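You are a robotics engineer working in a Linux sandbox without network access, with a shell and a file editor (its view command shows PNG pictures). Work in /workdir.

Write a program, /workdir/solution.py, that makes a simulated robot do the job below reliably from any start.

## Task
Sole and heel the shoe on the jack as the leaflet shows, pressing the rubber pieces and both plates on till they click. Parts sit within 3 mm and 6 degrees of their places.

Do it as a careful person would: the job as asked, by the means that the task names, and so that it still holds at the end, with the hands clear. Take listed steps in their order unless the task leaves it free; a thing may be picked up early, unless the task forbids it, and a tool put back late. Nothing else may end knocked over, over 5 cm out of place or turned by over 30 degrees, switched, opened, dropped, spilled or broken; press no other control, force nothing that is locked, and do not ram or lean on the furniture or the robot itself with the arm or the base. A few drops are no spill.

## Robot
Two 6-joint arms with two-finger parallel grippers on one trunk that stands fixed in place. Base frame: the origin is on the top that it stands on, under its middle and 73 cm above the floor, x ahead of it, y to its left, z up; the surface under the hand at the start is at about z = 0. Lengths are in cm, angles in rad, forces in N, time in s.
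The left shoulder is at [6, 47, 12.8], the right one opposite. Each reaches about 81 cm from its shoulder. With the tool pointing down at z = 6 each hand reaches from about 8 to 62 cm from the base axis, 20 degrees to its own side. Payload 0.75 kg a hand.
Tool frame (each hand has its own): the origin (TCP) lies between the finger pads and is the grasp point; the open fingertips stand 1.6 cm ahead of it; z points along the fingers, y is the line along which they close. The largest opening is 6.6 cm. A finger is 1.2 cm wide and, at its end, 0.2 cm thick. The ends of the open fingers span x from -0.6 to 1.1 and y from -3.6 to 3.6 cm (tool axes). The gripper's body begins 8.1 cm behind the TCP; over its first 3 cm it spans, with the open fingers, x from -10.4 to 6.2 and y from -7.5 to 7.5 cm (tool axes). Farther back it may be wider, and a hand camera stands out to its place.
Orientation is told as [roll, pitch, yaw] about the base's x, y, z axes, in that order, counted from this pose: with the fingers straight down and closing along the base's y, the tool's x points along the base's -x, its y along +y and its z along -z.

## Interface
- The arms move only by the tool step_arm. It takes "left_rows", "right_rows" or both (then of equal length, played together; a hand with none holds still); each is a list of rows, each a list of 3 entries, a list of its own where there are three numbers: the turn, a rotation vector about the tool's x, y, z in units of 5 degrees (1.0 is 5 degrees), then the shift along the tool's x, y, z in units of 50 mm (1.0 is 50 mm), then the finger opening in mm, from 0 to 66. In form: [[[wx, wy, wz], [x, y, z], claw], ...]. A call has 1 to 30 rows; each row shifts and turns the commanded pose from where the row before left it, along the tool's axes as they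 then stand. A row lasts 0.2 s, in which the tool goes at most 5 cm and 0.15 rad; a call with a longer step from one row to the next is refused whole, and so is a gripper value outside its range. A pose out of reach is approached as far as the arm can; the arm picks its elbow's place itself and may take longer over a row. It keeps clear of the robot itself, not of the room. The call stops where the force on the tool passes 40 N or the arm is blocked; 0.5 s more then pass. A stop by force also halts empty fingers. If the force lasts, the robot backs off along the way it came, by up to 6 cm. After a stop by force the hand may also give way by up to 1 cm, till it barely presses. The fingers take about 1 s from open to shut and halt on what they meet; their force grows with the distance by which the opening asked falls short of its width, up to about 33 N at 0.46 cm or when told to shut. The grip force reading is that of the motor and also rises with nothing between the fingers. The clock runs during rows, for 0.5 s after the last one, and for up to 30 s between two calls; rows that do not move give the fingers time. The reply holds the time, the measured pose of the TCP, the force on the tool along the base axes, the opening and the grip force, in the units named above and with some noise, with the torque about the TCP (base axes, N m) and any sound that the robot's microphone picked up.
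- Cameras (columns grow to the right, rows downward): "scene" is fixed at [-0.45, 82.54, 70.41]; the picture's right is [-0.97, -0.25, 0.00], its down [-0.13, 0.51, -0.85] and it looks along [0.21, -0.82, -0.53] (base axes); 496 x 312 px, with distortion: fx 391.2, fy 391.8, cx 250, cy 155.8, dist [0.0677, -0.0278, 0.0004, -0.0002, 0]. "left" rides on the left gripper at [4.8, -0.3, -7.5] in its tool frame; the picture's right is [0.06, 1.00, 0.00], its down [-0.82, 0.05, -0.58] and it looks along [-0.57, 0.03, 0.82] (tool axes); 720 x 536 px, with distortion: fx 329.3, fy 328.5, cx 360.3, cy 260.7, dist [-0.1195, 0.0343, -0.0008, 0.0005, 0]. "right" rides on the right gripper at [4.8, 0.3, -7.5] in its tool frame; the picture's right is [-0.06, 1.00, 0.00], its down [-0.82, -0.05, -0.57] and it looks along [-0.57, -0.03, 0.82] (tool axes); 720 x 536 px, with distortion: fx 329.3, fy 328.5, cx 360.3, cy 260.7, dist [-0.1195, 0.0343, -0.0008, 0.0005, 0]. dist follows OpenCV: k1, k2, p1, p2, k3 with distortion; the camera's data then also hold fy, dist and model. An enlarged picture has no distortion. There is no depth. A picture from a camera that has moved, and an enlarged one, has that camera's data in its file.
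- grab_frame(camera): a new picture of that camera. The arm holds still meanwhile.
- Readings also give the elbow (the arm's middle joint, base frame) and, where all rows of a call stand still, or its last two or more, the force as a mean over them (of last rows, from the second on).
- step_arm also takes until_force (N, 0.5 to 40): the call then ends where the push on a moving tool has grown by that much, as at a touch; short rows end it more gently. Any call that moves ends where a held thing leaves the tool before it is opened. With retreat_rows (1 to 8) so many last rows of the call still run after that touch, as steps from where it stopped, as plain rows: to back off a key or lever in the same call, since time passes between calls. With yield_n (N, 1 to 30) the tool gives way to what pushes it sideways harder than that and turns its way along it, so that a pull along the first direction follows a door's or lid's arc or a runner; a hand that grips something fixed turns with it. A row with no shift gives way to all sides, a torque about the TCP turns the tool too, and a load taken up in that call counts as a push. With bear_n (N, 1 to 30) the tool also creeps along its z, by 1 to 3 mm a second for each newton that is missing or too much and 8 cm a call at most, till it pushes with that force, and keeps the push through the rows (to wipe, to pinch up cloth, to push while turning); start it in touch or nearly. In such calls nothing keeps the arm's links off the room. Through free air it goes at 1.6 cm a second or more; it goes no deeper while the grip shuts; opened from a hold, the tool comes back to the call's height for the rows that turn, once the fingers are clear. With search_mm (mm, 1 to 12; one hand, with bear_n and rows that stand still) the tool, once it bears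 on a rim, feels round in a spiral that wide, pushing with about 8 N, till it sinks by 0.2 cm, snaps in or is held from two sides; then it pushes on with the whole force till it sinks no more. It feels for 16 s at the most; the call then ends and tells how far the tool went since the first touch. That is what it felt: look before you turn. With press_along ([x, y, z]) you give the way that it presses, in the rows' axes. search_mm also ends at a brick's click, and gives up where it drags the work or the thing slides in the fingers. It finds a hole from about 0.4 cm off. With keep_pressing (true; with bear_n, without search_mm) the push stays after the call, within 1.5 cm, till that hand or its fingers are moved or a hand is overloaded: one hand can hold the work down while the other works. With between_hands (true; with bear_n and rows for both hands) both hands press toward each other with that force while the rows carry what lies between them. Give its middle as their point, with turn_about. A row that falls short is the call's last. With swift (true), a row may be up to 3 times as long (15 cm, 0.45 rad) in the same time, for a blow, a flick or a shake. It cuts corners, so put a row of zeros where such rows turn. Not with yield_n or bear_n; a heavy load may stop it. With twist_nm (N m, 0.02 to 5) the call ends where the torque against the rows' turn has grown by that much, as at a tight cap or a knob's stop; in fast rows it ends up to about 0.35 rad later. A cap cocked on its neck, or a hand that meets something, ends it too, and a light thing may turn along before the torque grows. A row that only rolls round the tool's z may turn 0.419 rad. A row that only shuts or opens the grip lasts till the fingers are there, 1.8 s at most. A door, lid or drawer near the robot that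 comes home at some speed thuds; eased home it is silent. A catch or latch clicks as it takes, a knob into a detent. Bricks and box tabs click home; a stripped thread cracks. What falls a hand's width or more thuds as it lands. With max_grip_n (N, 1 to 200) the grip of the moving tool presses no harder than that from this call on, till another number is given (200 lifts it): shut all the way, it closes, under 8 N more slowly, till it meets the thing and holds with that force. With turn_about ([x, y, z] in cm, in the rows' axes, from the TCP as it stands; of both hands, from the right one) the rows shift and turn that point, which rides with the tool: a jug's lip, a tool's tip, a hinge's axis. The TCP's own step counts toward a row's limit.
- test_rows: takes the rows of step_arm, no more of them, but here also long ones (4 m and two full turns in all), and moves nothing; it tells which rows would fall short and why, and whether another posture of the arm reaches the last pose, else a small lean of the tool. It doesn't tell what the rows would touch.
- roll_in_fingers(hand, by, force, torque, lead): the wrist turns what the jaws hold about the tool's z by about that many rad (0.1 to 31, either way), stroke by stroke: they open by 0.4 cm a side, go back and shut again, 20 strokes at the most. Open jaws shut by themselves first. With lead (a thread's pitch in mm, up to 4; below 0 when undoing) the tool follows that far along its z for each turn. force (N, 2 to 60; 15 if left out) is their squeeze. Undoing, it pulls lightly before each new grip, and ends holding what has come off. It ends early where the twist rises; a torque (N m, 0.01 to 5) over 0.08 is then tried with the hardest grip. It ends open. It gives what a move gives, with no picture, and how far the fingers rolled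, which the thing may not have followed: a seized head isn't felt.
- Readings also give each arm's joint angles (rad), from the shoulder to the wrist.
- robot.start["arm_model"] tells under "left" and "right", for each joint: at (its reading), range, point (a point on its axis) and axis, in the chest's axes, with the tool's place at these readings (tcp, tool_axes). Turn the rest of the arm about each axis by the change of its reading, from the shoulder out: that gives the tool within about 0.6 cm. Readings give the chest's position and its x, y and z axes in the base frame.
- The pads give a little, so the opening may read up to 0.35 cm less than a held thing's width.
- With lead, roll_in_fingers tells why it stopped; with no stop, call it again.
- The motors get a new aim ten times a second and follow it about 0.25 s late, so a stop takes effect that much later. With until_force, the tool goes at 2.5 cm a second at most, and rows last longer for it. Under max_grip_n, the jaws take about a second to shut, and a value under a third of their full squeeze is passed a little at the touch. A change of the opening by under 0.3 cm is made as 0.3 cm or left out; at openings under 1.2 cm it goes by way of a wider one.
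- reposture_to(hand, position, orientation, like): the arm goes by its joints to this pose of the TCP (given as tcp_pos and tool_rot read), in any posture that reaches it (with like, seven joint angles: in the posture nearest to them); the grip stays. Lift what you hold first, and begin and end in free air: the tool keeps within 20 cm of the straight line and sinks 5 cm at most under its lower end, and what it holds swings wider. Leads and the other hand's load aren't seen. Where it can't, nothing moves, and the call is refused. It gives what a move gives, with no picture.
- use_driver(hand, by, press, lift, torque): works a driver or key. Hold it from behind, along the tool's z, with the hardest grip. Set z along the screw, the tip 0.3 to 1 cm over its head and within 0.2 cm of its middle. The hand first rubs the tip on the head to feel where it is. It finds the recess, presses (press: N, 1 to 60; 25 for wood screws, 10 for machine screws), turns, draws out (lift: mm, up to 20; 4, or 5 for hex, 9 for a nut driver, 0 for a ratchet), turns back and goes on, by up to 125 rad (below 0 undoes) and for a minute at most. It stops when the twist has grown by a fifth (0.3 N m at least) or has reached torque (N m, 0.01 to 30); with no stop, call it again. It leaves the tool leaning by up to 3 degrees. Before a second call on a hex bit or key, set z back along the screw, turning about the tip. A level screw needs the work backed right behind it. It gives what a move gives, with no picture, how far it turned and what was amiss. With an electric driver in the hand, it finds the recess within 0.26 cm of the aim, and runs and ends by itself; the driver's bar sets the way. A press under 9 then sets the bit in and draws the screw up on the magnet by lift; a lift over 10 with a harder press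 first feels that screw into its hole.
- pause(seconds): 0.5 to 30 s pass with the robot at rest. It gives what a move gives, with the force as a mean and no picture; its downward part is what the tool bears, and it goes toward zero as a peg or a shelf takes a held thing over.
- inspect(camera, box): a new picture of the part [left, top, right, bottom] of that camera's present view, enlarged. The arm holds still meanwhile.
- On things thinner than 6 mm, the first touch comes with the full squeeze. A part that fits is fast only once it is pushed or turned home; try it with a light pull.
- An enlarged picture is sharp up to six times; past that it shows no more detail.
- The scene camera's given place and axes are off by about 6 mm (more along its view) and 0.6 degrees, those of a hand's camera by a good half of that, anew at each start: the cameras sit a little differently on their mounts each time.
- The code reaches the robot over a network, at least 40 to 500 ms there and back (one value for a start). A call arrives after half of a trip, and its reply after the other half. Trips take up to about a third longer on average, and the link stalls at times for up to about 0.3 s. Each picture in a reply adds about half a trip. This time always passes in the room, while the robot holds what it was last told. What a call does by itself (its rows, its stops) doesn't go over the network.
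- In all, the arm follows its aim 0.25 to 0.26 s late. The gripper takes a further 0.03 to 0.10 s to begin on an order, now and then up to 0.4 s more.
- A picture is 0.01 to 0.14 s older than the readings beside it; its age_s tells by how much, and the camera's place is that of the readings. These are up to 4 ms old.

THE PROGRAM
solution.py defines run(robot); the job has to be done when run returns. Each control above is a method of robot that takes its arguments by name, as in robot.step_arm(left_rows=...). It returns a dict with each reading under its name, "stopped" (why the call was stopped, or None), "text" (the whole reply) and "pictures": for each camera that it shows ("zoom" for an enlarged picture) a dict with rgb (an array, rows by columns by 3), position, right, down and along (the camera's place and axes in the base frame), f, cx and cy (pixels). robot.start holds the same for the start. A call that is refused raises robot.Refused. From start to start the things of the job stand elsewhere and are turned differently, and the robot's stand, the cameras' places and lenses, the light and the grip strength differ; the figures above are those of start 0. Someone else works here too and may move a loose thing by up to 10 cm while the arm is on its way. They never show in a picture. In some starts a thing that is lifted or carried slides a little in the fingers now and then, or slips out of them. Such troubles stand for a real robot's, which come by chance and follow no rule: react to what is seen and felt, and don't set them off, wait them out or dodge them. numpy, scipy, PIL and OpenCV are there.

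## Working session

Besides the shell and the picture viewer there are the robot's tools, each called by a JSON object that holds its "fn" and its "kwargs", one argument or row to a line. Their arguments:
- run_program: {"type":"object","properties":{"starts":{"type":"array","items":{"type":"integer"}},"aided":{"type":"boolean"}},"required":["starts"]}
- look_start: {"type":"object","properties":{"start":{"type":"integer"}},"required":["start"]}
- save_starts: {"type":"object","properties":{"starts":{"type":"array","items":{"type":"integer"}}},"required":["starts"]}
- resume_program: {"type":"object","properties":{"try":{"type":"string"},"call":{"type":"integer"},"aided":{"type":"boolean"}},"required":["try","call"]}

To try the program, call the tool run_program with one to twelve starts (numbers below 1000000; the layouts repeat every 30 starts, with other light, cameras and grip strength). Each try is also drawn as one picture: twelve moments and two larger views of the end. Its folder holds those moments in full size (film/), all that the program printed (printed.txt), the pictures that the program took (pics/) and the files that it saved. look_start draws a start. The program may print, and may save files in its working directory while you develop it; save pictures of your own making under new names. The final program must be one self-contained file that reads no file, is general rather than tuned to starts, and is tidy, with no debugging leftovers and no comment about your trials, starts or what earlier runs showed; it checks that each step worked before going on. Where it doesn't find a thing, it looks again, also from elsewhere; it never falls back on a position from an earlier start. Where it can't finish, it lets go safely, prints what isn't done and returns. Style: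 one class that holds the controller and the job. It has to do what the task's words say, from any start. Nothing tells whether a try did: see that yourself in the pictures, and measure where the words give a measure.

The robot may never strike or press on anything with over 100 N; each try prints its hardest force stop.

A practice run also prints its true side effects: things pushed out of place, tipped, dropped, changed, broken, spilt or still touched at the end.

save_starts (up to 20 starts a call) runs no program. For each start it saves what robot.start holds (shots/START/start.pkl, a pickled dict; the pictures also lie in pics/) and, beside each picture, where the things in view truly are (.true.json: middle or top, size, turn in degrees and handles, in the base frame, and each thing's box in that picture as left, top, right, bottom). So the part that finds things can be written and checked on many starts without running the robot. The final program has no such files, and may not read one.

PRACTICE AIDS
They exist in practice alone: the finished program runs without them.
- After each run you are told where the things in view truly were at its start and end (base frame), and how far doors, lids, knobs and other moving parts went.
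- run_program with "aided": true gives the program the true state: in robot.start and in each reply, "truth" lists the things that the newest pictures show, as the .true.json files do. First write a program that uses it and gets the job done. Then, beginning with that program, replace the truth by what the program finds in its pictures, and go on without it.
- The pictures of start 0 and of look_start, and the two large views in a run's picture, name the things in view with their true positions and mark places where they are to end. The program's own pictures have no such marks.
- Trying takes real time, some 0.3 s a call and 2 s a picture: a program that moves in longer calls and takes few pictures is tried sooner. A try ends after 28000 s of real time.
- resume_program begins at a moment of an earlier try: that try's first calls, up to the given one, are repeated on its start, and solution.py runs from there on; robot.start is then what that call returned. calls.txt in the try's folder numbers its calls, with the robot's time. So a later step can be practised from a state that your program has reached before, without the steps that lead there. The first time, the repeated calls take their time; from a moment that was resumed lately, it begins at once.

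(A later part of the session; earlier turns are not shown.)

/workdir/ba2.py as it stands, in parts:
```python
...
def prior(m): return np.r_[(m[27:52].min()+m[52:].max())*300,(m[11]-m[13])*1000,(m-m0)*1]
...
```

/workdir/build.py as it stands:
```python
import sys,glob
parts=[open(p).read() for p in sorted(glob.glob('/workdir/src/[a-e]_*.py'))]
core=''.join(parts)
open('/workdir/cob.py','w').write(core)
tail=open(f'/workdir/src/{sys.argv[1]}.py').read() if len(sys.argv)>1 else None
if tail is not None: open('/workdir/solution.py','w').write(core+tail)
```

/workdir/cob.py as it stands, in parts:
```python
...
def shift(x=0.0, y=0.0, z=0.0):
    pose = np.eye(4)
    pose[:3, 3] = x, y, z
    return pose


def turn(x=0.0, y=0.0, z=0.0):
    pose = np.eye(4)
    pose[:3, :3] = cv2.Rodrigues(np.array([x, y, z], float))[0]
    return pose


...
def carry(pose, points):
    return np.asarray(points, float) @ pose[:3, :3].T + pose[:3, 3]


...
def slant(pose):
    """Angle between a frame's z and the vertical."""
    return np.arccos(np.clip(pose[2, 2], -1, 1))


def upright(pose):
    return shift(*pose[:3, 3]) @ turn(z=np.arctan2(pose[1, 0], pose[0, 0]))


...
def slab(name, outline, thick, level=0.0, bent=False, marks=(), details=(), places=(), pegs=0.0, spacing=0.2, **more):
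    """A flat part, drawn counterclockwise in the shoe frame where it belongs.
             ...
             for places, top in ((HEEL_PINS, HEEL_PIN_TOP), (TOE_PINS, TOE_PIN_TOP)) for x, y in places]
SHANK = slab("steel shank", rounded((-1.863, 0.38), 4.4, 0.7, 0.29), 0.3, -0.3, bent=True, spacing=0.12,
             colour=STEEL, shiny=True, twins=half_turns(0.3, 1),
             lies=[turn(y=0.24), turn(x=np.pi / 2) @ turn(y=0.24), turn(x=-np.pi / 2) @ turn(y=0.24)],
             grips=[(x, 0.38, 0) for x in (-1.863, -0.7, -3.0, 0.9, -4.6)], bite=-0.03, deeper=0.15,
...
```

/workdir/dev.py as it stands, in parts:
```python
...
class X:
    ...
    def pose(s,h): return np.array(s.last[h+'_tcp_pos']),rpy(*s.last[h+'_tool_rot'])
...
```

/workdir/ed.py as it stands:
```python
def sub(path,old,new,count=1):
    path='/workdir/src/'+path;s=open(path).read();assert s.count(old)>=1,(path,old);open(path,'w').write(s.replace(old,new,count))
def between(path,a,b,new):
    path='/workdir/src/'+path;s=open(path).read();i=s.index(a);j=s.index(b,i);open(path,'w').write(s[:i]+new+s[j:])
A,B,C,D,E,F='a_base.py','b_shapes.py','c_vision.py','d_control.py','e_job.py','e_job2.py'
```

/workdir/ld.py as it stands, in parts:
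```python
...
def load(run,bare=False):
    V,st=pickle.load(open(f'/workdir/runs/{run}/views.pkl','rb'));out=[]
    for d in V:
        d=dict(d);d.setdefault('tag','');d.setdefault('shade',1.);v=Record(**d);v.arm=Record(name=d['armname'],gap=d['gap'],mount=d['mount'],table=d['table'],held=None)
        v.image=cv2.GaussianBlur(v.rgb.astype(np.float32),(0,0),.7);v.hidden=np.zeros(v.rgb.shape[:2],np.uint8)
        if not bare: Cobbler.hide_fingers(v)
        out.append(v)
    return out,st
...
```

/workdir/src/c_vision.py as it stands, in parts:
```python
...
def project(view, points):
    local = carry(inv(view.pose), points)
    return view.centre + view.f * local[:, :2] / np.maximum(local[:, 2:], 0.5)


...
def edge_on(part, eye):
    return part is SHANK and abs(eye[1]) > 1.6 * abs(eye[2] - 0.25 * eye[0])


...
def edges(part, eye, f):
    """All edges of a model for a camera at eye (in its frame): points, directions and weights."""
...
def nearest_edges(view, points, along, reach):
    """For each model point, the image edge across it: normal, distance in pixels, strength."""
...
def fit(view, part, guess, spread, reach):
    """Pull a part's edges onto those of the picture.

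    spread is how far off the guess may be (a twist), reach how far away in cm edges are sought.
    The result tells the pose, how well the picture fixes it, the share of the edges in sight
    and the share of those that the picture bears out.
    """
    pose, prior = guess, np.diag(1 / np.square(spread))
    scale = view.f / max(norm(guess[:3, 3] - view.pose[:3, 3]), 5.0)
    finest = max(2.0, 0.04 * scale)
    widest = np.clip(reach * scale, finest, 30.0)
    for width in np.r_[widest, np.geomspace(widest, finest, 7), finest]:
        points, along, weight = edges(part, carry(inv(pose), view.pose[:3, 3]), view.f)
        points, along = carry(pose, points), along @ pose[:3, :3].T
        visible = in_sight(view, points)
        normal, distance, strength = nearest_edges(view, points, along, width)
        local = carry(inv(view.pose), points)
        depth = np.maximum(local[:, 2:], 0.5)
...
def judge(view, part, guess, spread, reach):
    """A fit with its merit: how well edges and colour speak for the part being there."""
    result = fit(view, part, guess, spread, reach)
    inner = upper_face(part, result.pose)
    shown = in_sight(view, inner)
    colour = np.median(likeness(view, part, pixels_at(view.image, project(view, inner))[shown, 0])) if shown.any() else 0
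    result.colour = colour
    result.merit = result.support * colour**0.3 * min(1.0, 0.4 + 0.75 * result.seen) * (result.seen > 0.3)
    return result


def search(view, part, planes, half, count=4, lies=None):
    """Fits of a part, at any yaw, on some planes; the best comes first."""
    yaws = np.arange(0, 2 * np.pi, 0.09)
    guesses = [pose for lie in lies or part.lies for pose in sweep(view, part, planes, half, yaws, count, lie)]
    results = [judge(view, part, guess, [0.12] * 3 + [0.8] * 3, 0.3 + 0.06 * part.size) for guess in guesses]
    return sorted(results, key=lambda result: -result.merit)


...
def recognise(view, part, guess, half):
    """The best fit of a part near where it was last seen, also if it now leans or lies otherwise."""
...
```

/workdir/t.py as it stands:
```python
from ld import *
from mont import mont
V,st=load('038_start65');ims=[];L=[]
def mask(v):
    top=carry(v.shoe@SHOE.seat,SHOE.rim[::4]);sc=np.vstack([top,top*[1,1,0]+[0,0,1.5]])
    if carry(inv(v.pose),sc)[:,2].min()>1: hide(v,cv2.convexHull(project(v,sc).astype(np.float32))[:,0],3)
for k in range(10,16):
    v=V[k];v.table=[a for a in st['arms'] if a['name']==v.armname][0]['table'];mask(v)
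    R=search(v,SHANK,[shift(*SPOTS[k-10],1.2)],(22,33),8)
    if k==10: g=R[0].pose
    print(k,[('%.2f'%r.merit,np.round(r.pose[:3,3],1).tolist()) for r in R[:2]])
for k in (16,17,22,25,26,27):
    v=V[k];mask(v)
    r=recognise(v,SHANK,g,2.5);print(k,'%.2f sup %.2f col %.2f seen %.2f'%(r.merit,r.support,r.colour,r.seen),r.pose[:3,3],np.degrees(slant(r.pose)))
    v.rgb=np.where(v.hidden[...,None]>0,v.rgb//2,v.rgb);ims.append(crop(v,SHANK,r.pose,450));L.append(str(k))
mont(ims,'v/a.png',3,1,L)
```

View /workdir/v/a.png

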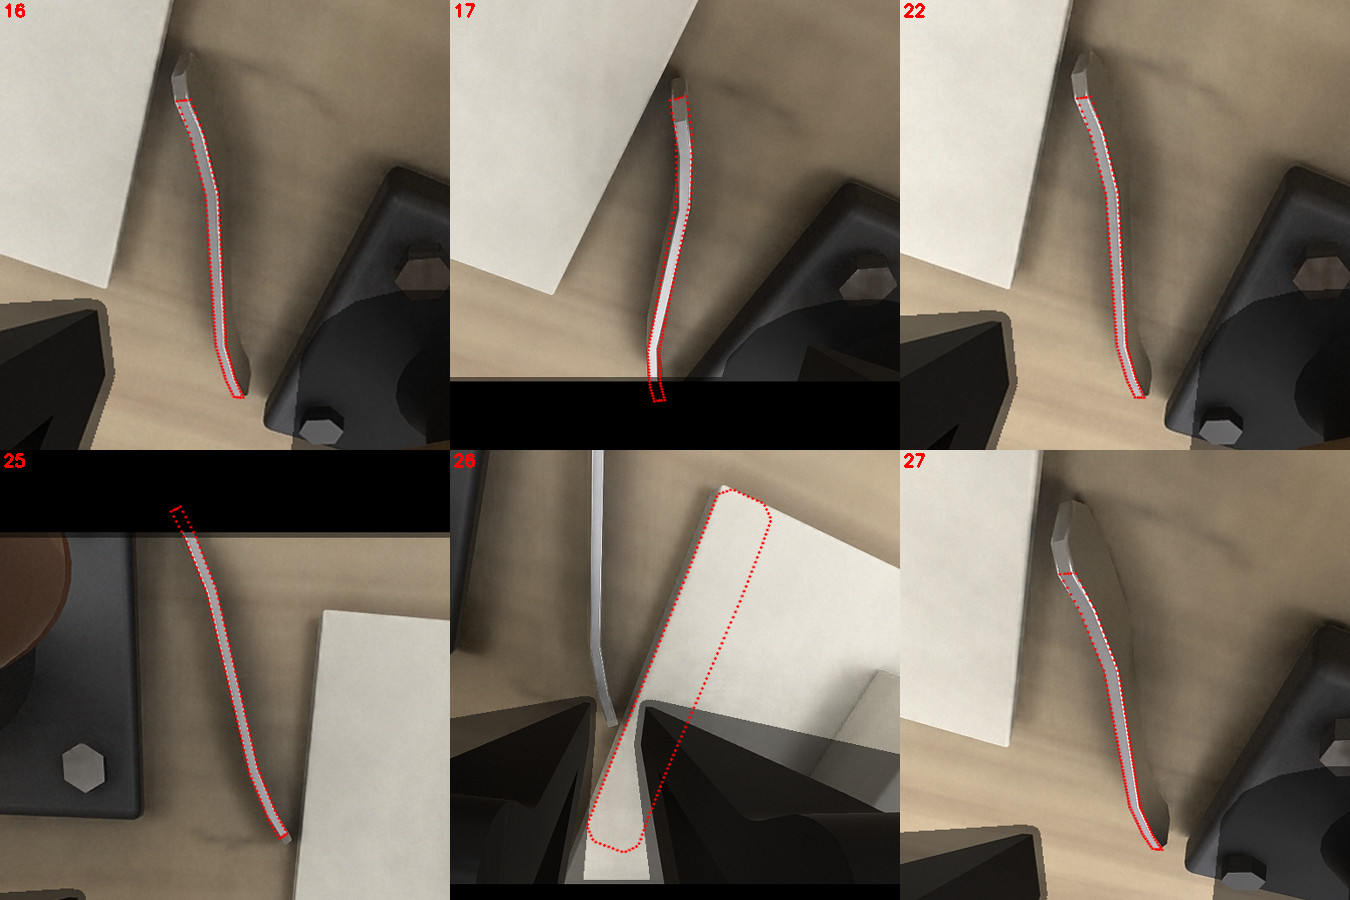

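```bash
cd /workdir && cat > e2.py <<'E'
from ed import *
sub(C,'''    return part is SHANK and abs(eye[1]) > 1.6 * abs(eye[2] - 0.25 * eye[0])''','''    return part is SHANK and abs(eye[1]) > 1.6 * abs(eye[:3] @ CHORD[:3, 2])''')
sub(C,'''    scale = view.f / max(norm(guess[:3, 3] - view.pose[:3, 3]), 5.0)
''','''    if edge_on(part, carry(inv(guess), view.pose[:3, 3])):
        prior[:3, :3] += np.outer(*[(guess @ CHORD)[:3, 0] / 0.02] * 2)
    scale = view.f / max(norm(guess[:3, 3] - view.pose[:3, 3]), 5.0)
''')
sub(C,'''    result = fit(view, part, guess, spread, reach)
    inner''','''    if edge_on(part, guess[2]):
        # On its side the shank can only stand upright.
        guess = guess @ turn(*CHORD[:3, 0] * np.arctan((guess @ CHORD)[2, 2] / guess[2, 1]))
    result = fit(view, part, guess, spread, reach)
    inner''')
sub(B,'''SHANK = slab(''','''CHORD = turn(y=-0.24)
SHANK = slab(''')
sub(B,'''             lies=[turn(y=0.24), turn(x=np.pi / 2) @ turn(y=0.24), turn(x=-np.pi / 2) @ turn(y=0.24)],''','''             lies=[turn(x=roll) @ inv(CHORD) for roll in (0, np.pi / 2, -np.pi / 2)],''')
E
PYTHONPATH=. python e2.py && python build.py x_first && python t.py | tail -6; sed -n 108,470p src/e_job2.py | grep -v '^ *self.say('
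```

```text
16 0.70 sup 0.71 col 0.95 seen 1.00 [27.715 19.374  0.146] 56.23155664016806
17 0.43 sup 0.43 col 0.95 seen 0.81 [29.093 19.363  1.489] 89.53762400711389
22 0.74 sup 0.74 col 0.97 seen 1.00 [27.942 18.97   0.199] 89.81248611365747
25 0.72 sup 0.73 col 0.95 seen 0.86 [28.192 19.202  0.392] 89.80759976717356
26 0.47 sup 0.52 col 0.85 seen 0.75 [28.594 19.005  0.597] 89.70190312362251
27 0.72 sup 0.73 col 0.93 seen 1.00 [27.516 18.936  0.049] 89.64458941026388
        return costs

    def waysides(self, thing, blocks):
        """Places to put a thing down: its pose when let go, its pose at rest, and whether it is dragged there.

        A thing that lies on its side or face is let go at such a slant that it falls the right way up.
        """
        part = thing.part
        body = np.vstack([part.rim[::4], part.inner])
        hindrance = min(gaps(blocks, carry(shift(z=0.6) @ thing.pose, body)).min(), 0.0)
        for distance, way in itertools.product((2.5, 5), np.arange(8) * np.pi / 4):
            pose = shift(distance * np.cos(way), distance * np.sin(way)) @ thing.pose
            if part is OUTSOLE and gaps(blocks, carry(shift(z=0.6) @ pose, body)).min() >= hindrance:
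                yield pose, pose, True
        slants = [np.eye(4)]
        if min(slant(thing.pose @ twin) for twin in part.twins) > 1.1:
            slants = [turn(*sign * np.array(axis)) for axis in ((0.95, 0), (1.3, 0), (0, 1.3)) for sign in (1, -1)]
        lowered = [shift(z=-carry(lie, np.vstack([part.rim, part.feet]))[:, 2].min()) @ lie
                   for lie in [part.topples @ part.lies[0]] + [lean @ part.lies[0] for lean in slants]]
        others = [entry for entry in blocks if entry is not TABLE]
        for x, y, yaw in itertools.product(range(13, 48, 4), range(-40, 41, 4), np.arange(12) * np.pi / 6):
            place = shift(x, y) @ turn(z=yaw)
            points = carry(place @ lowered[0], body)
            if points[:, 0].min() > 7 and gaps(others, points).min() > 1.2 + 2 * (len(slants) > 1):
                for lie, twin in itertools.product(lowered[1:], part.twins[:2]):
                    yield place @ lie @ twin, place @ lowered[0], False

    def plan(self, thing, aside=False):
        """The best arm and hold to bring a thing to its seat, or else to a place on the way; None if there is none.

        With aside, the thing is only to be got out of the way.
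        """
        part, holds = thing.part, thing.holds
        others = self.standing(thing)
        blocks = [TABLE] + others
        start = self.efforts(holds, thing.pose, holds.up @ thing.pose[2, :3] > 0.55,
                             holds.cost + thing.pick_setbacks, blocks, 0.04, True)
        if np.isinf(start).all():
            return None
        seats = [self.seat_of(part) @ twin for twin in part.twins]
        ends = np.array([self.efforts(holds, self.home @ seat, holds.firm & (holds.up @ seat[2, :3] > 0.9),
                                      thing.seat_setbacks, blocks, every=True) for seat in seats])

        def choice(costs, **more):
            side, k = np.unravel_index(costs.argmin(), costs.shape)
            return Record(arm=self.arms[side], tool=holds.tool[k], gate=holds.gate[k], width=holds.width[k],
                          up=holds.up[k], cost=costs.min(), **more)

        best = min((choice(start + end, seat=seat) for seat, end in zip(seats, ends)), key=lambda plan: plan.cost)
        best.cost = np.inf if aside else best.cost
        onward = holds.cost + ends.min(axis=0)

        def by_way_of(release, rest, dragged, blocks=None):
            first = self.efforts(holds, release, holds.firm | dragged, start, blocks)
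            second = self.efforts(holds, rest, holds.up @ rest[2, :3] > 0.55, onward, blocks).min()
            cramped = 0.1 * max(9 - gaps(others, rest[None, :3, 3] + [0, 0, 12])[0], 0)
            return choice(0.5 * first + second + DETOUR + cramped + 0.005 * norm(rest[:3, 3] - thing.pose[:3, 3]),
                          seat=None, goal=release, dragged=dragged)

        if best.cost > DETOUR + 0.3:
            ways = [way for way in self.waysides(thing, blocks) if not aside or norm(way[1][:3, 3] - thing.pose[:3, 3]) > 12]
            for least, k in sorted((by_way_of(*way).cost, k) for k, way in enumerate(ways))[:150]:
                if least > best.cost - 0.1:
                    break
                best = min(best, by_way_of(*ways[k], blocks), key=lambda plan: plan.cost)
        return best if np.isfinite(best.cost) else None

    # ------------------------------------------------------------------------ taking a thing

    @contextlib.contextmanager
    def trying(self, thing, plan, setbacks):
        """An arm and a hold that come to nothing are less likely to be chosen the next time."""
        try:
            yield
        except Halt:
            alike = np.exp(-np.square(thing.holds.tool - plan.tool).sum(axis=(1, 2)))
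            setbacks[int(plan.arm is self.right)] += 0.2 + 0.3 * alike
            raise

    def look_over(self, thing):
        """Measure a thing from above, with whichever hand gets there; false if it is not seen."""
        arm = self.look_at(thing.pose[:3, 3], 14 + thing.part.size, 0.3)
        return arm is not None and self.examine(arm, thing, 2.5)

    def look_astride(self, thing, plan):
        """Measure a thing from both sides of a hold, with the hand that is to take it; false if it is not seen."""
        arm, holds, seen = plan.arm, [thing.pose @ plan.tool, thing.pose @ plan.gate], False
        self.park(self.other(arm))
        arm.opening = OPEN
        blocks = self.blocks(arm)
        for side in (1, -1):
            for aside, back, hold in itertools.product((2.2, 0), (5, 8, 4), holds):
                q = self.joints_for(arm, hold @ shift(0, side * aside, -back))
                if in_range(q) and self.clearance(arm, q, blocks, OPEN) > 1.0:
                    self.travel(arm, q)
                    seen |= self.examine(arm, thing, 1.0 if seen else 2.5)
                    break
        return seen

    def approach(self, thing, aside):
        """Come near a thing and measure it; gives the plan to take it, or None."""
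        plan = self.plan(thing, aside)
        if plan is None:
            if self.look_over(thing):
                plan = self.plan(thing, aside)
            elif aside or all(other.part is not OUTSOLE for other in self.neighbours(thing)):
                self.miss(thing)
        for _ in range(3):
            if plan is None:
                break
            arm, before = plan.arm, thing.pose @ plan.tool
            with self.trying(thing, plan, thing.pick_setbacks):
                seen = self.look_astride(thing, plan)
            if not seen and not self.look_over(thing):
                self.miss(thing)
            plan = self.plan(thing, aside)
            if plan is not None and plan.arm is arm and norm(turn_of(inv(before) @ thing.pose @ plan.tool)) < 0.6:
                break
        return plan

    def miss(self, thing):
        self.forget(thing)
        raise Halt(f"the {thing.part.name} is not where it was")

    def neighbours(self, thing):
        """The loose things that lie on or against this one, the nearest first."""
        rim = carry(thing.pose, thing.part.rim[::3])
        shares = [(under(other.part, other.pose, rim, 1.0).mean(), other) for other in self.things
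                  if other is not thing and other.pose is not None and not other.done]
        return [other for share, other in sorted(shares, key=lambda entry: -entry[0]) if share > 0.1]

    def look_again(self, arm, thing):
        """Measure a thing once more from close over it."""
        before = thing.pose
        if not self.examine(arm, thing, 1.0) or departure(thing.part, thing.pose, before) > 1.5:
            raise Halt(f"the {thing.part.name} has moved")
        thing.pose = min((thing.pose @ twin for twin in thing.part.twins), key=lambda pose: norm(pose - before))

    def feel_face(self, thing, plan):
        """Touch a plate with the shut fingertips, since pictures tell the height of shiny things poorly."""
        arm, opening = plan.arm, plan.arm.opening
        face = thing.pose @ shift(*(thing.part.thick - thing.part.bite) * plan.up) @ plan.tool
        arm.opening = 0.0
        self.settle(arm, shift(z=0.7) @ face, face[:3, 3], [0.03] * 3 + [0.1, 0.1, 0.2], 3)
        self.grip(arm, 0.0)
        height = thing.pose[2, 3] + self.feel(arm, face)
        self.glide(arm, shift(z=1.1) @ face)
        self.grip(arm, opening)
        self.look_again(arm, thing)
        thing.pose = as_felt(thing.view, thing.pose, height - thing.pose[2, 3])

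    def straddle(self, thing, plan):
        """Bring the open fingers down on both sides of a thing: well past its edge, or else onto the ground."""
        arm, part = plan.arm, thing.part
        ground = self.above_ground(fingertips(thing.pose @ plan.tool, arm.opening))
        grounded = ground < part.bite + 0.35
        if part.shiny and part.press and plan.seat is not None and not grounded:
            self.feel_face(thing, plan)
        # On the ground the upper finger must not pass over the edge of a thing that leans.
        level = turn(x=grounded * np.clip((thing.pose @ plan.tool)[2, 1], -0.1, 0.1))
        tool, gate = thing.pose @ plan.tool @ level, thing.pose @ plan.gate @ level
        pivot, up = gate[:3, 3], thing.pose[:3, :3] @ plan.up
        self.settle(arm, shift(*(part.thick + 0.4) * up) @ gate, pivot, [0.015] * 3 + [0.08, 0.08, 0.3])
        if part.gates:
            if self.lower(arm, gate, True) > part.thick - part.bite:
                raise Halt(f"the fingers came down on the {part.name}")
            self.glide(arm, tool, 0.6, rest=1, learn=False)
            self.settle(arm, tool, pivot, [0.04] * 3 + [0.25, 0.25, 0.15], 3)
        if grounded:
            deep = shift(z=-0.15 - 0.4 * self.give(arm) - max(ground, 0)) @ tool
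        else:
            room = thing.pose[2, 3] - (self.shoe @ self.seat_of(part))[2, 3] if self.astray(thing) < 4 else np.inf
            deep = tool @ shift(z=min(thing.deeper if plan.seat is not None else 0.4, max(room - 0.15, 0)))
        if self.lower(arm, deep, not grounded) < -0.12:
            self.settle(arm, deep, pivot, [0.03] * 3 + [0.15, 0.15, 0.08], 2)
        if self.tool(arm)[2, 3] > deep[2, 3] + 0.12:
            self.relax(arm)
            if grounded and part.press:
                underside = carry(thing.pose, np.vstack([part.rim, part.feet]))[:, 2].min()
                higher = fingertips(self.tool(arm), arm.gap)[:, 2].min() - underside
                thing.pose = as_felt(thing.view, thing.pose, np.clip(higher, -0.35, 0.35))

    def pick(self, thing, plan):
        arm, part = plan.arm, thing.part
        arm.opening = min(plan.width + 1.0, OPEN)
        self.travel(arm, self.joints_for(arm, thing.pose @ shift(*(part.thick + 1.0) * plan.up) @ plan.gate))
        self.look_again(arm, thing)
        self.straddle(thing, plan)
        tool, thing.view = self.tool(arm), None
        self.grip(arm, 0.0, max_grip_n=part.squeeze)
        if not max(plan.width * (1 - 0.25 * part.soft) - 0.6, 0.1) < arm.gap < plan.width + 0.35:
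            raise Halt(f"the fingers missed the {part.name}")
        # The closing fingers centre the part and set its sides along their pads.
        pinch = inv(tool) @ thing.pose @ plan.tool
        pinch = shift(pinch[0, 3], 0, pinch[2, 3]) @ turn(y=turn_of(pinch)[1])
        arm.held = Record(thing=thing, part=part, pose=pinch @ inv(plan.tool), width=plan.width, gap=arm.gap,
                          origin=thing.pose, taken=self.tool(arm), gauge=None)
        self.forget(thing)
        lift = 1.0 if plan.seat is None and plan.dragged else 3.3
        rim = carry(thing.last, part.rim)
        nearest = tower_gaps(arm.side, rim).argmin()
        away = unit((rim[nearest] - shoulder(arm.side)) * [1, 1, 0]) * np.clip(1.5 - tower_gaps(arm.side, rim)[nearest], 0, lift)
        self.glide(arm, shift(*lift * unit(thing.last[:3, :3] @ plan.up + [0, 0, 1]) + away) @ self.tool(arm))

    def nudges(self, thing):
        """Ways to turn a thing, or to draw it along the ground, under the fingertips so that it can be taken."""
        part, holds = thing.part, thing.holds
        others = self.standing(thing)
        blocks = [TABLE] + others
        pose = min((thing.pose @ flip for flip in half_turns(part.thick, 0)), key=slant)
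        touches = touches_at((0, 0, part.thick), np.arange(-0.8, 0.81, 0.2), part.rim)
        first = self.efforts(touches, pose, True, touches.cost, blocks, every=True)
        body = np.vstack([part.rim[::3] + [0, 0, part.thick], part.inner])
        hindrance = min(gaps(others, carry(pose, body)).min(), 0.2)
        slides = [(0, 0)]
        if self.above_ground(carry(pose, part.rim)) < 0.6:
            slides += [(far * np.cos(way), far * np.sin(way)) for far in (4, 8, 12) for way in np.arange(8) * np.pi / 4]
        for (x, y), angle in itertools.product(slides, (0, -0.45, 0.45, -0.8, 0.8, -1.2, 1.2)):
            twist = np.r_[0, 0, angle, x, y, 0]
            moves = [twisted(np.eye(4), share * twist, pose[:3, 3]) for share in (1, 0.7, 0.35)]
            if not twist.any() or min(gaps(others, carry(move @ pose, body)).min() for move in moves) < hindrance:
                continue
            full, partly = (self.efforts(holds, move @ thing.pose, holds.up @ thing.pose[2, :3] > 0.55, holds.cost, blocks).min()
                            for move in moves[:2])
            tools = pose @ touches.tool
            turning = np.abs([self.joints_for(arm, moves[0] @ tools) - self.joints_for(arm, tools) for arm in self.arms])
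            costs = np.where(turning.max(axis=2) < 2.0, first + full + 0.3 * min(partly, 6), np.inf)
            for move in moves[::2]:
                costs = costs + self.efforts(touches, move @ pose, np.isfinite(costs), touches.cost, blocks, every=True)
            side, k = np.unravel_index(costs.argmin(), costs.shape)
            if np.isfinite(costs.min()):
                yield Record(cost=costs.min() + 0.3 * abs(angle) + 0.05 * np.hypot(x, y), twist=twist, arm=self.arms[side],
                             tool=inv(thing.pose) @ pose @ touches.tool[k], opening=touches.width[k] + 1.0)

    def nudge(self, thing):
        """Shift a thing that cannot be taken as it lies; gives the arm that did it."""
        stroke = min(self.nudges(thing), key=lambda way: way.cost, default=None)
        if stroke is None:
            self.forget(thing)
            raise Halt(f"there is no hold on the {thing.part.name}")
        arm = stroke.arm
        self.park(self.other(arm))
        arm.opening = OPEN
        self.travel(arm, self.joints_for(arm, shift(z=2.0) @ thing.pose @ stroke.tool))
        self.look_again(arm, thing)
        tool, middle = thing.pose @ stroke.tool, thing.pose[:3, 3]
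        self.grip(arm, stroke.opening)
        self.settle(arm, shift(z=0.7) @ tool, middle, [0.02] * 3 + [0.15, 0.15, 0.3], 4)
        pressed = shift(z=self.feel(arm, tool) - 1.2 * self.give(arm)) @ tool
        self.follow(arm, [self.joints_for(arm, twisted(pressed, share * stroke.twist, middle))
                          for share in np.linspace(0, 1, 12)], 0.5, rest=1, learn=False)
        thing.pose, thing.view = twisted(thing.pose, stroke.twist, middle), None
        self.glide(arm, shift(z=3) @ self.tool(arm), learn=False)
        return arm

    def put_down(self, arm, tool, dragged=False):
        """Set the held thing on the table, with the tool at this pose."""
        if dragged:
            self.glide(arm, shift(z=1.0) @ tool)
        else:
            self.travel(arm, self.joints_for(arm, shift(z=2.5) @ tool))
        self.lower(arm, shift(z=0.1) @ tool)

    def let_go(self, arm):
        """Open the fingers and lift them; from a part on the pins that leaves them little room they first slide off."""
        opening = arm.held.width + 0.55
        thing = self.lose(arm)
        thing.pose = thing.last
        self.grip(arm, opening, max_grip_n=200)
        for far in (-3.0, 3.6) if thing.part.gates and self.astray(thing) < 1.5 else ():
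            tool = shift(*far * self.home[:3, 0]) @ self.tool(arm)
            q = self.joints_for(arm, tool)
            if in_range(q) and self.clearance(arm, q, self.blocks(arm), slack=2.0) > 0.5:
                self.glide(arm, tool, learn=False)
                break
        self.glide(arm, shift(z=1.5) @ self.tool(arm), 1.5)
        arm.opening = OPEN
        self.glide(arm, shift(z=2.5) @ self.tool(arm), 2.0)

    # ------------------------------------------------------------------------ setting it on the shoe

    def check_hold(self, view):
        """Measure how the held part sits in the fingers, where it may have slid or drooped."""
        arm, held = view.arm, view.arm.held
        own = Record(**{**vars(view), "pose": arm.mount})
        shape = squeezed(held.part, min((arm.gap + 0.09) / held.width, 1.0)) if held.part.soft else held.part
        depth, enough, margin = (0.04, 0.78, 0.07) if held.gauge is None else (0.004, 0.62, 0.15)
        best = judge(own, shape, held.pose, [0.008, 0.08, 0.03, 0.15, 0.03, depth], 0.15)
        if best.support < enough:
            spread, step = [0.02, 0.06, 0.05, 0.3, 0.05, 0.15], 0.6 / max(held.part.size, 3)
            moves = [turn(y=droop) for droop in np.arange(-0.75, 0.76, min(step, 0.1))]
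            moves += [shift(x, 0, z) @ turn(y=droop) for x, z, droop in itertools.product(
                np.arange(-1.2, 1.3, 0.3), (0, 0.3, 0.6), (-step, 0, step))]
            fits = [judge(own, shape, move @ held.pose, spread, 0.25) for move in moves]
            other = max(fits, key=lambda result: result.support * min(result.seen, 0.15))
            other = polish(own, shape, other, spread) if other.merit > 0 else other
            if other.support > best.support + margin + min(0.1 * departure(shape, other.pose, held.pose), 0.15):
                best, held.gauge = other, None
        if best.support < 0.45:
            raise Halt(f"the {held.part.name} cannot be made out in the fingers")
        held.pose = best.pose

    def check_shoe(self, view, part, leeway):
        """Measure the shoe by the layer that a part is to rest on; false if too little of that is seen.

        The layer has play on the pins, so where those are in sight they tell how it lies on them.
        """
        base, model = footing(self.layers, part)
        gauged = view.arm.held is not None and view.arm.held.gauge is not None
        spread = [0.002, 0.002, 0.05 * leeway, leeway, leeway, 0.003 if gauged else leeway]
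        starts = [np.zeros(3)] + [sign * way for sign in (1, -1) for way in np.diag([0.25, 0.25, 0.4]) if leeway > 0.2]
        result = max((fit(view, model, shift(*start) @ upright(self.shoe) @ base.pose, spread, 0.1 + 0.6 * leeway)
                      for start in starts), key=lambda result: result.support)
        if result.support < 0.55 or result.seen < 0.15:
            return False
        shoe = result.pose @ inv(base.pose)
        if base.part is not SHOE and not part.pegs:
            middle = part.places.mean(axis=0)
            guess = shift(*carry(shoe, middle) - carry(self.shoe, middle)) @ self.shoe
            pins = fit(view, pins_for(part), guess, [0.0005] * 3 + [0.05, 0.05, 0.005], 0.15)
            lie = inv(pins.pose) @ result.pose
            if pins.support > 0.6 and pins.seen > 0.7 and departure(base.part, lie, base.part.seat) < 0.35:
                shoe, base.pose = pins.pose, lie
        self.shoe = shoe
        return True

    def photo_of_seat(self, arm, seat):
        """A picture of the held part and its seat, by which the hold is measured."""
        part = arm.held.part
        place = carry(self.shoe @ seat, part.rim + 2.0 * unit(part.rim * [1, 1, 0]))
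        view = self.photo(arm, np.vstack([place, carry(self.tool(arm) @ arm.held.pose, part.rim)]))
        self.check_hold(view)
        hide_part(view, part, view.tool @ arm.held.pose)
        return view

    def look_out(self, arm, seat):
        """Measure the held part and the shoe from where the one does not hide the other, then move over the seat."""
        self.shoe = self.home
        part, blocks, found = arm.held.part, self.blocks(arm), []
        base, model = footing(self.layers, part)
        shape = sketch(pins=pins_for(part).pins, pieces=[(model, base.pose)])
        points, _, weight = edges(shape, seat[:3, 3] + [0, 0, 12], 300.0)
        weight = weight * np.exp(-np.square(norm(points - seat[:3, 3], axis=1) / (2 + part.size)))
        for x, y, z in itertools.product((-6, -3, 0, 3, 6), (-7, -3.5, 0, 3.5, 7), (0, 3)):
            tool = self.shoe @ shift(x, y, part.entry + 1.7 + z) @ seat @ inv(arm.held.pose)
            q = self.joints_for(arm, tool)
            if in_range(q, 0.03):
                seen = in_sight(self.imagine(arm, tool), carry(self.shoe, points)) @ weight / weight.sum()
                found.append((0.035 * norm([x, y, z]) - seen, q))
        postures = (q for _, q in sorted(found, key=lambda entry: entry[0])
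                    if self.clearance(arm, q, blocks, held=arm.held) > 1.0)
        for q in itertools.islice(postures, 4):
            self.travel(arm, q)
            if self.check_shoe(self.photo_of_seat(arm, seat), part, 0.3):
```

```bash
cd /workdir && cat > e2.py <<'E'
from ed import *
sub(C,'''    if edge_on(part, guess[2]):
''','''    if part is SHANK and abs(guess[2, 1]) > 0.62:
''')
E
PYTHONPATH=. python e2.py && python build.py x_first && cat > t2.py <<'E'
from ld import *
V,st=load('038_start65')
g=search(V[16],SHANK,[shift(28.4,19.2,.7)],(3,3),4,SHANK.lies[1:])[0].pose
for k in (16,22,25,27,17):
    v=V[k];r=recognise(v,SHANK,g,2.5);p=r.pose
    pts,al,w=edges(SHANK,carry(inv(p),v.pose[:3,3]),v.f)
    n,d,s=nearest_edges(v,carry(p,pts),al@p[:3,:3].T,6)
    # offset along part z in cm
    dz=(project(v,carry(p,pts+[0,0,.01]))-project(v,carry(p,pts)))*100
    off=d/(dz*n).sum(1);m=(len(pts)-6)//2
    print(k,'%.2f'%r.merit,p[:3,3],np.degrees(slant(p)),'side',np.sign(carry(inv(p),v.pose[:3,3])[1]))
    o=np.argsort(pts[:m,0])[::5]
    print('  x  ',np.round(pts[o,0],1));print('  low',np.round(off[o],2));print('  top',np.round(off[m+o],2),d[-6:])
E
python t2.py
```

```text
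16 0.80 [27.747 18.947  0.002] 89.24495508161785 side 1.0
  x   [-4.1 -3.5 -2.9 -2.3 -1.7 -1.1 -0.5  0.1  0.7  1.3  1.9  2.5  3.1  3.7]
  low [ 0.03  0.01  0.    0.   -0.01 -0.01 -0.    0.    0.01  0.02  0.03  0.03  0.03  0.02]
  top [ 0.03  0.01 -0.01 -0.01 -0.02 -0.02 -0.01 -0.   -0.   -0.   -0.01 -0.01 -0.02 -0.03] [ 5.623  0.132 -0.111 -0.072 -0.046 -0.126]
22 0.46 [27.184 15.792  0.251] 17.488363901899895 side 1.0
  x   [-4.4 -4.3 -3.8 -3.2 -2.6 -2.  -1.4 -0.8 -0.2  0.4  1.   1.5  2.1  2.7  3.3  3.9  4.4]
  low [ 0.01 -0.01  0.11 -0.14 -0.06  0.02  0.04  0.01  0.   -0.02 -0.02 -0.05 -0.06  0.04  0.15  0.35 -0.04]
  top [-0.01 -0.   -0.   -0.   -0.   -0.   -0.   -0.   -0.   -0.   -0.   -0.   -0.   -0.   -0.28 -0.    0.01] [-0.066 -0.073  0.039  0.039 -0.019  0.217]
25 0.59 [28.542 18.979  1.228] 90.86832904852606 side 1.0
  x   [-4.1 -3.5 -2.9 -2.3 -1.7 -1.1 -0.5  0.1  0.7  1.3  1.9  2.5  3.1  3.7]
  low [-0.01  0.09  0.04  0.03 -0.   -0.    0.    0.01  0.01  0.01  0.02  0.04  0.05  0.  ]
  top [ 0.    0.02 -0.01 -0.01 -0.04 -0.04 -0.03 -0.03 -0.03 -0.02 -0.02 -0.    0.    0.  ] [ 0.     0.     0.    -0.189 -0.073 -0.041]
27 0.72 [27.573 18.939  0.092] 89.77931971729592 side 1.0
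  x   [-4.1 -3.5 -2.9 -2.3 -1.7 -1.1 -0.5  0.1  0.7  1.3  1.9  2.5  3.1  3.7]
  low [ 0.03  0.01  0.    0.   -0.01 -0.    0.01  0.01  0.02  0.03  0.04  0.04  0.03  0.01]
  top [ 0.02  0.01 -0.01 -0.01 -0.02 -0.01 -0.   -0.   -0.   -0.   -0.   -0.01 -0.01 -0.02] [ 5.434  0.161 -0.094  0.     0.038 -0.348]
17 0.30 [29.283 19.312  0.898] 88.76423869309987 side 1.0
  x   [-4.1 -3.5 -2.9 -2.3 -1.7 -1.1 -0.5  0.1  0.7  1.3  1.9  2.5  3.1  3.7]
  low [-0.02  0.    0.01  0.    0.    0.06  0.05  0.03  0.02  0.   -0.01  0.05  0.06  0.09]
  top [ 0.02  0.    0.04 -0.04  0.11 -0.   -0.02 -0.03 -0.05 -0.06 -0.08 -0.02 -0.01  0.02] [0.    0.    0.    0.    0.218 0.251]/workdir/t2.py:10: RuntimeWarning: divide by zero encountered in divide
  off=d/(dz*n).sum(1);m=(len(pts)-6)//2
/workdir/t2.py:10: RuntimeWarning: invalid value encountered in divide
  off=d/(dz*n).sum(1);m=(len(pts)-6)//2
```

```bash
cd /workdir && sed -n 471,810p src/e_job2.py | grep -v '^ *self.say('
```

```text
                self.glide(arm, self.over(arm, seat, part.entry + 1.4), 2.5)
                return
        raise Halt("the shoe was not seen")

    def over(self, arm, seat, height):
        """The tool's pose that brings the held part so high over a seat."""
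        tool = self.shoe @ shift(z=height) @ seat @ inv(arm.held.pose)
        if not in_range(self.joints_for(arm, tool), -0.03):
            raise Halt(f"the {arm.held.part.name} cannot be brought to its place as it is held")
        return tool

    def hover(self, arm, seat, height):
        """Bring the held part over a seat, and measure both again until the part has stopped sliding."""
        for _ in range(3):
            self.glide(arm, self.over(arm, seat, height), rest=2)
            before = arm.held.pose
            self.check_shoe(self.photo_of_seat(arm, seat), arm.held.part, 0.04)
            if departure(arm.held.part, arm.held.pose, before) < 0.4:
                return

    def drop_in(self, arm, seat):
        """Hold a part just over its hollow, true to a fraction of a millimetre."""
        part = arm.held.part
        self.look_out(arm, seat)
        self.hover(arm, seat, part.thick + 0.5)
        tips = carry(seat @ inv(arm.held.pose), [(-0.5, 0, 0), (0.5, 0, 0)])
        height = 0.1 + max(part.thick, (rise(tips[:, 0]) - tips[:, 2]).max())
        miss = self.settle(arm, self.over(arm, seat, height), carry(self.shoe, seat[:3, 3]),
                           [0.02, 0.02, 0.04 / part.size, 0.035, 0.035, 0.08])

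    def overhang(self, arm):
        """How far the fingertips reach under the held part."""
        tips = fingertips(inv(arm.held.pose), arm.gap)
        return (arm.held.part.height(tips[:, 0]) - tips[:, 2]).max()

    def touch_down(self, arm, seat, aside):
        """Lower the held part, a little aside of its seat, past where its pins or pegs engage or until they stop it.

        Gives how far each of them then is from where it belongs, and the picture that told this.
        """
        part, trial = arm.held.part, shift(*aside) @ seat
        places = carry(seat @ inv(part.seat), part.places)
        pivot = carry(self.shoe, places.mean(axis=0) + [0, 0, part.entry])
        above = self.over(arm, trial, part.entry + 1.3)
        if norm((above - self.tool(arm))[:2, 3]) > 0.15:
            self.glide(arm, above, learn=False)
        self.hover(arm, trial, part.entry + 0.45)
        for _ in range(3):
            miss = self.settle(arm, self.over(arm, trial, part.entry + 0.3), pivot,
                               [0.02, 0.02, 0.004 if part is OUTSOLE else 0.02, 0.05, 0.05, 0.15], 6)
            if self.lower(arm, self.over(arm, trial, part.entry - 0.7)) < 0.95:
                break
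        view = self.photo_of_seat(arm, seat)
        left = carry(inv(self.shoe) @ view.tool @ arm.held.pose @ inv(seat), places) - places
        return left, view

    def gauge(self, view, heights):
        """Put the hold and the shoe right by the heights at which the held part is stopped beside its place."""
        held = view.arm.held
        pose = view.tool @ held.pose
        half = as_felt(view, pose, np.clip(held.part.entry - heights.mean(), -0.5, 0.5) / 2) @ inv(pose)
        held.pose, self.shoe = inv(view.tool) @ half @ pose, inv(half) @ self.shoe
        held.gauge = heights - heights.mean() + held.part.entry

    def thread(self, arm, seat):
        """Set the held part onto its pins, or its pegs into their holes, trying the likeliest place after each miss.

        A part that goes in only a little way is first stood beside them, to gauge the height at which it is stopped.
        """
        held, part = arm.held, arm.held.part
        odds, drift = (1 + np.square(ASIDES / 0.15).sum(axis=1)) ** -2, np.zeros(2)
        for attempt in range(12):
            if attempt == 6 and self.overhang(arm) > part.entry - 0.2:
                break
            if attempt % 6 == 0:
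                held.gauge = None
                self.look_out(arm, seat)
            gauging = bool(part.press) and held.gauge is None
            aim = ASIDES[gaussian_filter(odds.reshape(21, 21), 1.5).argmax()] + [0.5 * gauging, 0]
            left, view = self.touch_down(arm, seat, aim - drift)
            place, heights = left[:, :2].mean(axis=0), left[:, 2]
            gain = (part.entry - 0.09 if held.gauge is None else held.gauge) - heights
            if part.press and self.clicked or not gauging and gain.mean() > 0.11 and gain.min() > 0.05:
                if not part.press:
                    self.slide_down(arm, shift(*place / 2) @ seat)
                return self.relax(arm)
            drift += 0.5 * np.clip(place - aim, -0.2, 0.2)
            if gauging:
                self.gauge(view, heights)
            elif part.press and gain.mean() < -0.18:
                held.gauge = None
            else:
                odds *= 1 - 0.9 * np.exp(-(norm(ASIDES - place, axis=1) / 0.11) ** 4)
            self.glide(arm, shift(z=1.0) @ self.tool(arm), learn=False)
        held.thing.deeper = max(held.thing.deeper - max(self.overhang(arm) - part.entry + 0.3, 0), -0.12)
        raise Halt(f"the {part.name} did not go onto its pins")

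    def slide_down(self, arm, seat):
        """Lower a part along its pins as far as the fingertips leave room.

        The outsole meets two more pins on the way, and is waggled so that its toe drops onto them.
        """
        whole = arm.held.part is OUTSOLE
        if whole:
            self.glide(arm, self.over(arm, seat, 1.5), learn=False)
            self.photo_of_seat(arm, seat)
            self.settle(arm, self.over(arm, seat, 1.35), carry(self.shoe, OUTSOLE.places.mean(axis=0)),
                        [0.02, 0.01, 0.003, 0.1, 0.1, 0.2], 4)
        tool = self.over(arm, seat, max(self.overhang(arm), 0.1))
        self.lower(arm, tool)
        if whole:
            heel, now = carry(self.shoe, OUTSOLE.places.mean(axis=0)), self.tool(arm)
            angles = 0.03 * np.sin(np.linspace(0, 2 * np.pi, 17))
            path = np.array([self.joints_for(arm, twisted(tool, np.r_[0, 0, angle, 0, 0, 0], heel)) for angle in angles])
            self.follow(arm, path + arm.q - self.joints_for(arm, now), rest=1, learn=False)

    # ------------------------------------------------------------------------ making it sit

    def astray(self, thing):
        """How far a thing is from its seat."""
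        return departure(thing.part, thing.pose, self.shoe @ self.seat_of(thing.part))

    def inspect_seat(self, arm, thing):
        """Measure how a part lies at its seat, against the shoe in the same picture."""
        part, seat = thing.part, self.shoe @ self.seat_of(thing.part)
        view = self.photo(arm, carry(seat, part.rim + 2.5 * unit(part.rim * [1, 1, 0])))
        spread = [0.02] * 3 + [0.25, 0.25, 0.1]
        shape = Record(**{**vars(part), "thick": 0.0}) if part.sunk else part
        top = shift(z=part.thick - shape.thick)
        results = [judge(view, shape, guess @ top, spread, 0.3) for guess in (seat, thing.pose)]
        result = polish(view, shape, max(results, key=lambda result: result.merit), spread)
        if result.support < 0.55 or result.colour < (0.3 if part.sunk else 0.15):
            self.forget(thing)
            raise Halt(f"the {part.name} is not in its seat")
        pose = result.pose @ inv(top)
        thing.pose, thing.view = as_felt(view, pose, max(seat[2, 3] - pose[2, 3], 0)), None
        hide_part(view, part, thing.pose)
        self.check_shoe(view, part, 0.15)

    def poise(self, thing, touches):
        """Bring the best placed hand over a part in its seat, and look at the part from there.

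        touches are sets of holds that correspond one by one. Gives the arm and, for each set,
        the tool's pose in the shoe frame.
        """
        seat = self.seat_of(thing.part)
        blocks = [TABLE] + self.standing(thing)
        costs = sum(self.efforts(holds, self.home @ seat, holds.up[:, 2] > 0.8, holds.cost, blocks, 0.15, True)
                    for holds in touches)
        side, k = np.unravel_index(costs.argmin(), costs.shape)
        if np.isinf(costs.min()):
            self.stumped += 2
            raise Halt(f"the {thing.part.name} cannot be reached in its seat")
        arm, tools = self.arms[side], [seat @ holds.tool[k] for holds in touches]
        self.park(self.other(arm))
        arm.opening = OPEN
        self.travel(arm, self.joints_for(arm, self.shoe @ shift(z=3.0) @ tools[0]))
        self.inspect_seat(arm, thing)
        return arm, tools

    def comb(self, thing):
        """Shut the fingers gently just over a seated part's face, which pushes home an edge that stands proud.

        Where they catch the part by both sides, they ease it toward its middle. True once they pass freely.
        """
        part = thing.part
        touches = [holds_of(part, [line], part.thick + 0.14, np.arange(-0.48, 0.5, 0.12)) for line in part.combs]
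        arm, tools = self.poise(thing, touches)
        opening, free = min(touches[0].width[0] + 1.6, OPEN), 0
        for tool in itertools.islice(itertools.cycle(tools), 8):
            arm.opening = opening
            self.glide(arm, self.shoe @ shift(z=0.9) @ tool, 1.5, rest=1)
            self.glide(arm, self.shoe @ shift(z=0.1) @ tool, rest=1)
            miss = self.settle(arm, self.shoe @ tool, carry(self.shoe, tool[:3, 3]), [0.012, 0.04, 0.03, 0.1, 0.1, 0.05], 5)
            self.grip(arm, 0.0, max_grip_n=5)
            free = free + 1 if arm.gap < 0.5 else 0
            if not free:
                inward = 0.25 * np.sign(part.seat[0, 3] - tool[0, 3])
                self.glide(arm, self.shoe @ shift(inward, 0, part.slope(tool[0, 3] - part.seat[0, 3]) * inward) @ tool,
                           sway=SWAY, rest=1, learn=False)
            self.grip(arm, opening if not free else arm.gap + 1.0, max_grip_n=200)
            self.glide(arm, shift(z=0.9) @ self.tool(arm), 1.5)
            if free == len(tools):
                break
        arm.opening = OPEN
        self.glide(arm, shift(z=2.2) @ self.tool(arm), 2.0)
        self.inspect_seat(arm, thing)
        return free == len(tools)

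    def press(self, thing):
        """Press a part with the shut fingertips, harder step by step and at one spot after another; true if it clicks."""
        part = thing.part
        touches = [touches_at((*spot - part.seat[:2, 3], part.thick), np.arange(-0.24, 0.25, 0.12)) for spot in part.press]
        arm, tools = self.poise(thing, touches)
        self.grip(arm, 0.0)
        for tool, deepest in zip(self.shoe @ tools, (3.0, 4.2, 4.2)):
            self.glide(arm, shift(z=0.9) @ tool, rest=1)
            self.settle(arm, shift(z=0.8) @ tool, tool[:3, 3], [0.03] * 3 + [0.12, 0.12, 0.3])
            for depth in np.arange(0.2, deepest + 0.1, 0.4):
                moved = self.glide(arm, shift(z=-depth) @ tool, 0.4, learn=False)
                if self.clicked or not moved or norm(self.tool(arm)[:2, 3] - tool[:2, 3]) > 0.8:
                    break
            self.glide(arm, shift(z=1.5) @ tool, 1.5, learn=False)
            if self.clicked:
                break
        arm.opening = OPEN
        self.glide(arm, shift(z=2.0) @ self.tool(arm), 2.0)
        if not self.clicked:
            self.inspect_seat(arm, thing)
        return self.clicked

    def make_fast(self, arm, thing):
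        """Finish a part that lies at its seat; true if it then sits as it should."""
        part = thing.part
        if part.press:
            return self.clicked or self.press(thing)
        if part.sunk:
            return self.comb(thing)
        if arm is not None:
            self.inspect_seat(arm, thing)
        return self.astray(thing) < 0.45

    # ------------------------------------------------------------------------ the job

    def move(self, thing, aside=False):
        """Bring a thing one stage on: to its seat, to where it can be better taken, or out of the way.

        Where another thing lies on it, that one is moved instead. Gives the arm that did it.
        """
        plan = self.approach(thing, aside)
        if not aside and (plan is None or thing.support < 0.72) and thing.pose[2, 3] < SEAT_HEIGHT - 3:
            for other in self.neighbours(thing):
                return self.move(other, True)
        if plan is None:
            self.stumped += 1
            return self.nudge(thing)
        with self.trying(thing, plan, thing.pick_setbacks):
            self.pick(thing, plan)
        if plan.seat is None:
            self.put_down(plan.arm, plan.goal @ plan.tool, plan.dragged)
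            thing.pick_setbacks[:] = 0.0
        else:
            with self.trying(thing, plan, thing.seat_setbacks):
                (self.drop_in if thing.part.sunk else self.thread)(plan.arm, plan.seat)
        self.let_go(plan.arm)
        return plan.arm

    def recover(self):
        """After a halt: put back what is still held, open the hands and lift them clear."""
        for arm in self.arms:
            try:
                if arm.held is not None:
                    self.glide(arm, shift(z=3) @ self.tool(arm))
                    back = arm.held.origin @ inv(arm.held.pose)
                    self.put_down(arm, back if in_range(self.joints_for(arm, back)) else arm.held.taken)
                    self.let_go(arm)
            except Halt as why:
                if arm.held is not None:
                    self.lose(arm)
            try:
                if self.clearance(arm, arm.q, self.blocks(arm)) < 2.5:
                    self.grip(arm, arm.gap + 1.0 if arm.opening == 0 else arm.opening, max_grip_n=200)
                    self.glide(arm, shift(z=3) @ self.tool(arm))
                self.grip(arm, OPEN, max_grip_n=200)
            except Halt as why:

    def fit_on(self, thing):
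        """Bring a thing to its seat and make it sit, going again from wherever a mishap leaves it."""
        part, unseated = thing.part, False
        trouble = f"the {part.name} could not be brought to its seat"
        self.clicked, self.searches, self.stumped = False, 0, 0
        for _ in range(16):
            try:
                if part.press and self.clicked:
                    break
                self.seek(thing)
                arm = None
                if unseated or self.astray(thing) > 1.2:
                    arm, unseated = self.move(thing), False
                if self.astray(thing) <= 1.2:
                    if self.make_fast(arm, thing):
                        break
                    unseated = not part.sunk
                    raise Halt(f"the {part.name} does not sit")
            except Halt as why:
                trouble = str(why)
                self.recover()
                if self.searches > 2:
                    raise
        else:
            raise Halt(trouble)
        seat = self.seat_of(part)
        thing.done, thing.pose = True, self.home @ seat
        if not part.sunk:
            self.layers.append(Record(part=part, pose=seat))

    def get_ready(self):
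        for step in (self.find_shoe, self.learn_arms, self.find_leaflet, self.find_boards):
            for tries_left in (2, 1, 0):
                try:
                    step()
                    break
                except Halt as why:
                    if not tries_left:
                        raise
                    self.recover()

    def work(self):
        try:
            self.get_ready()
            for thing in self.things:
                self.fit_on(thing)
        except Halt as why:
            left = ", ".join(thing.part.name for thing in self.things if not thing.done)
            print(f"Stopped because {why}. Not fitted: {left}.")
        else:
            print("All parts are on the shoe, and the rubber pieces and plates have clicked.")
        self.recover()
        for arm in self.arms:
            try:
                self.park(arm)
            except Halt as why:
                print(f"Not parked: {why}.")
```

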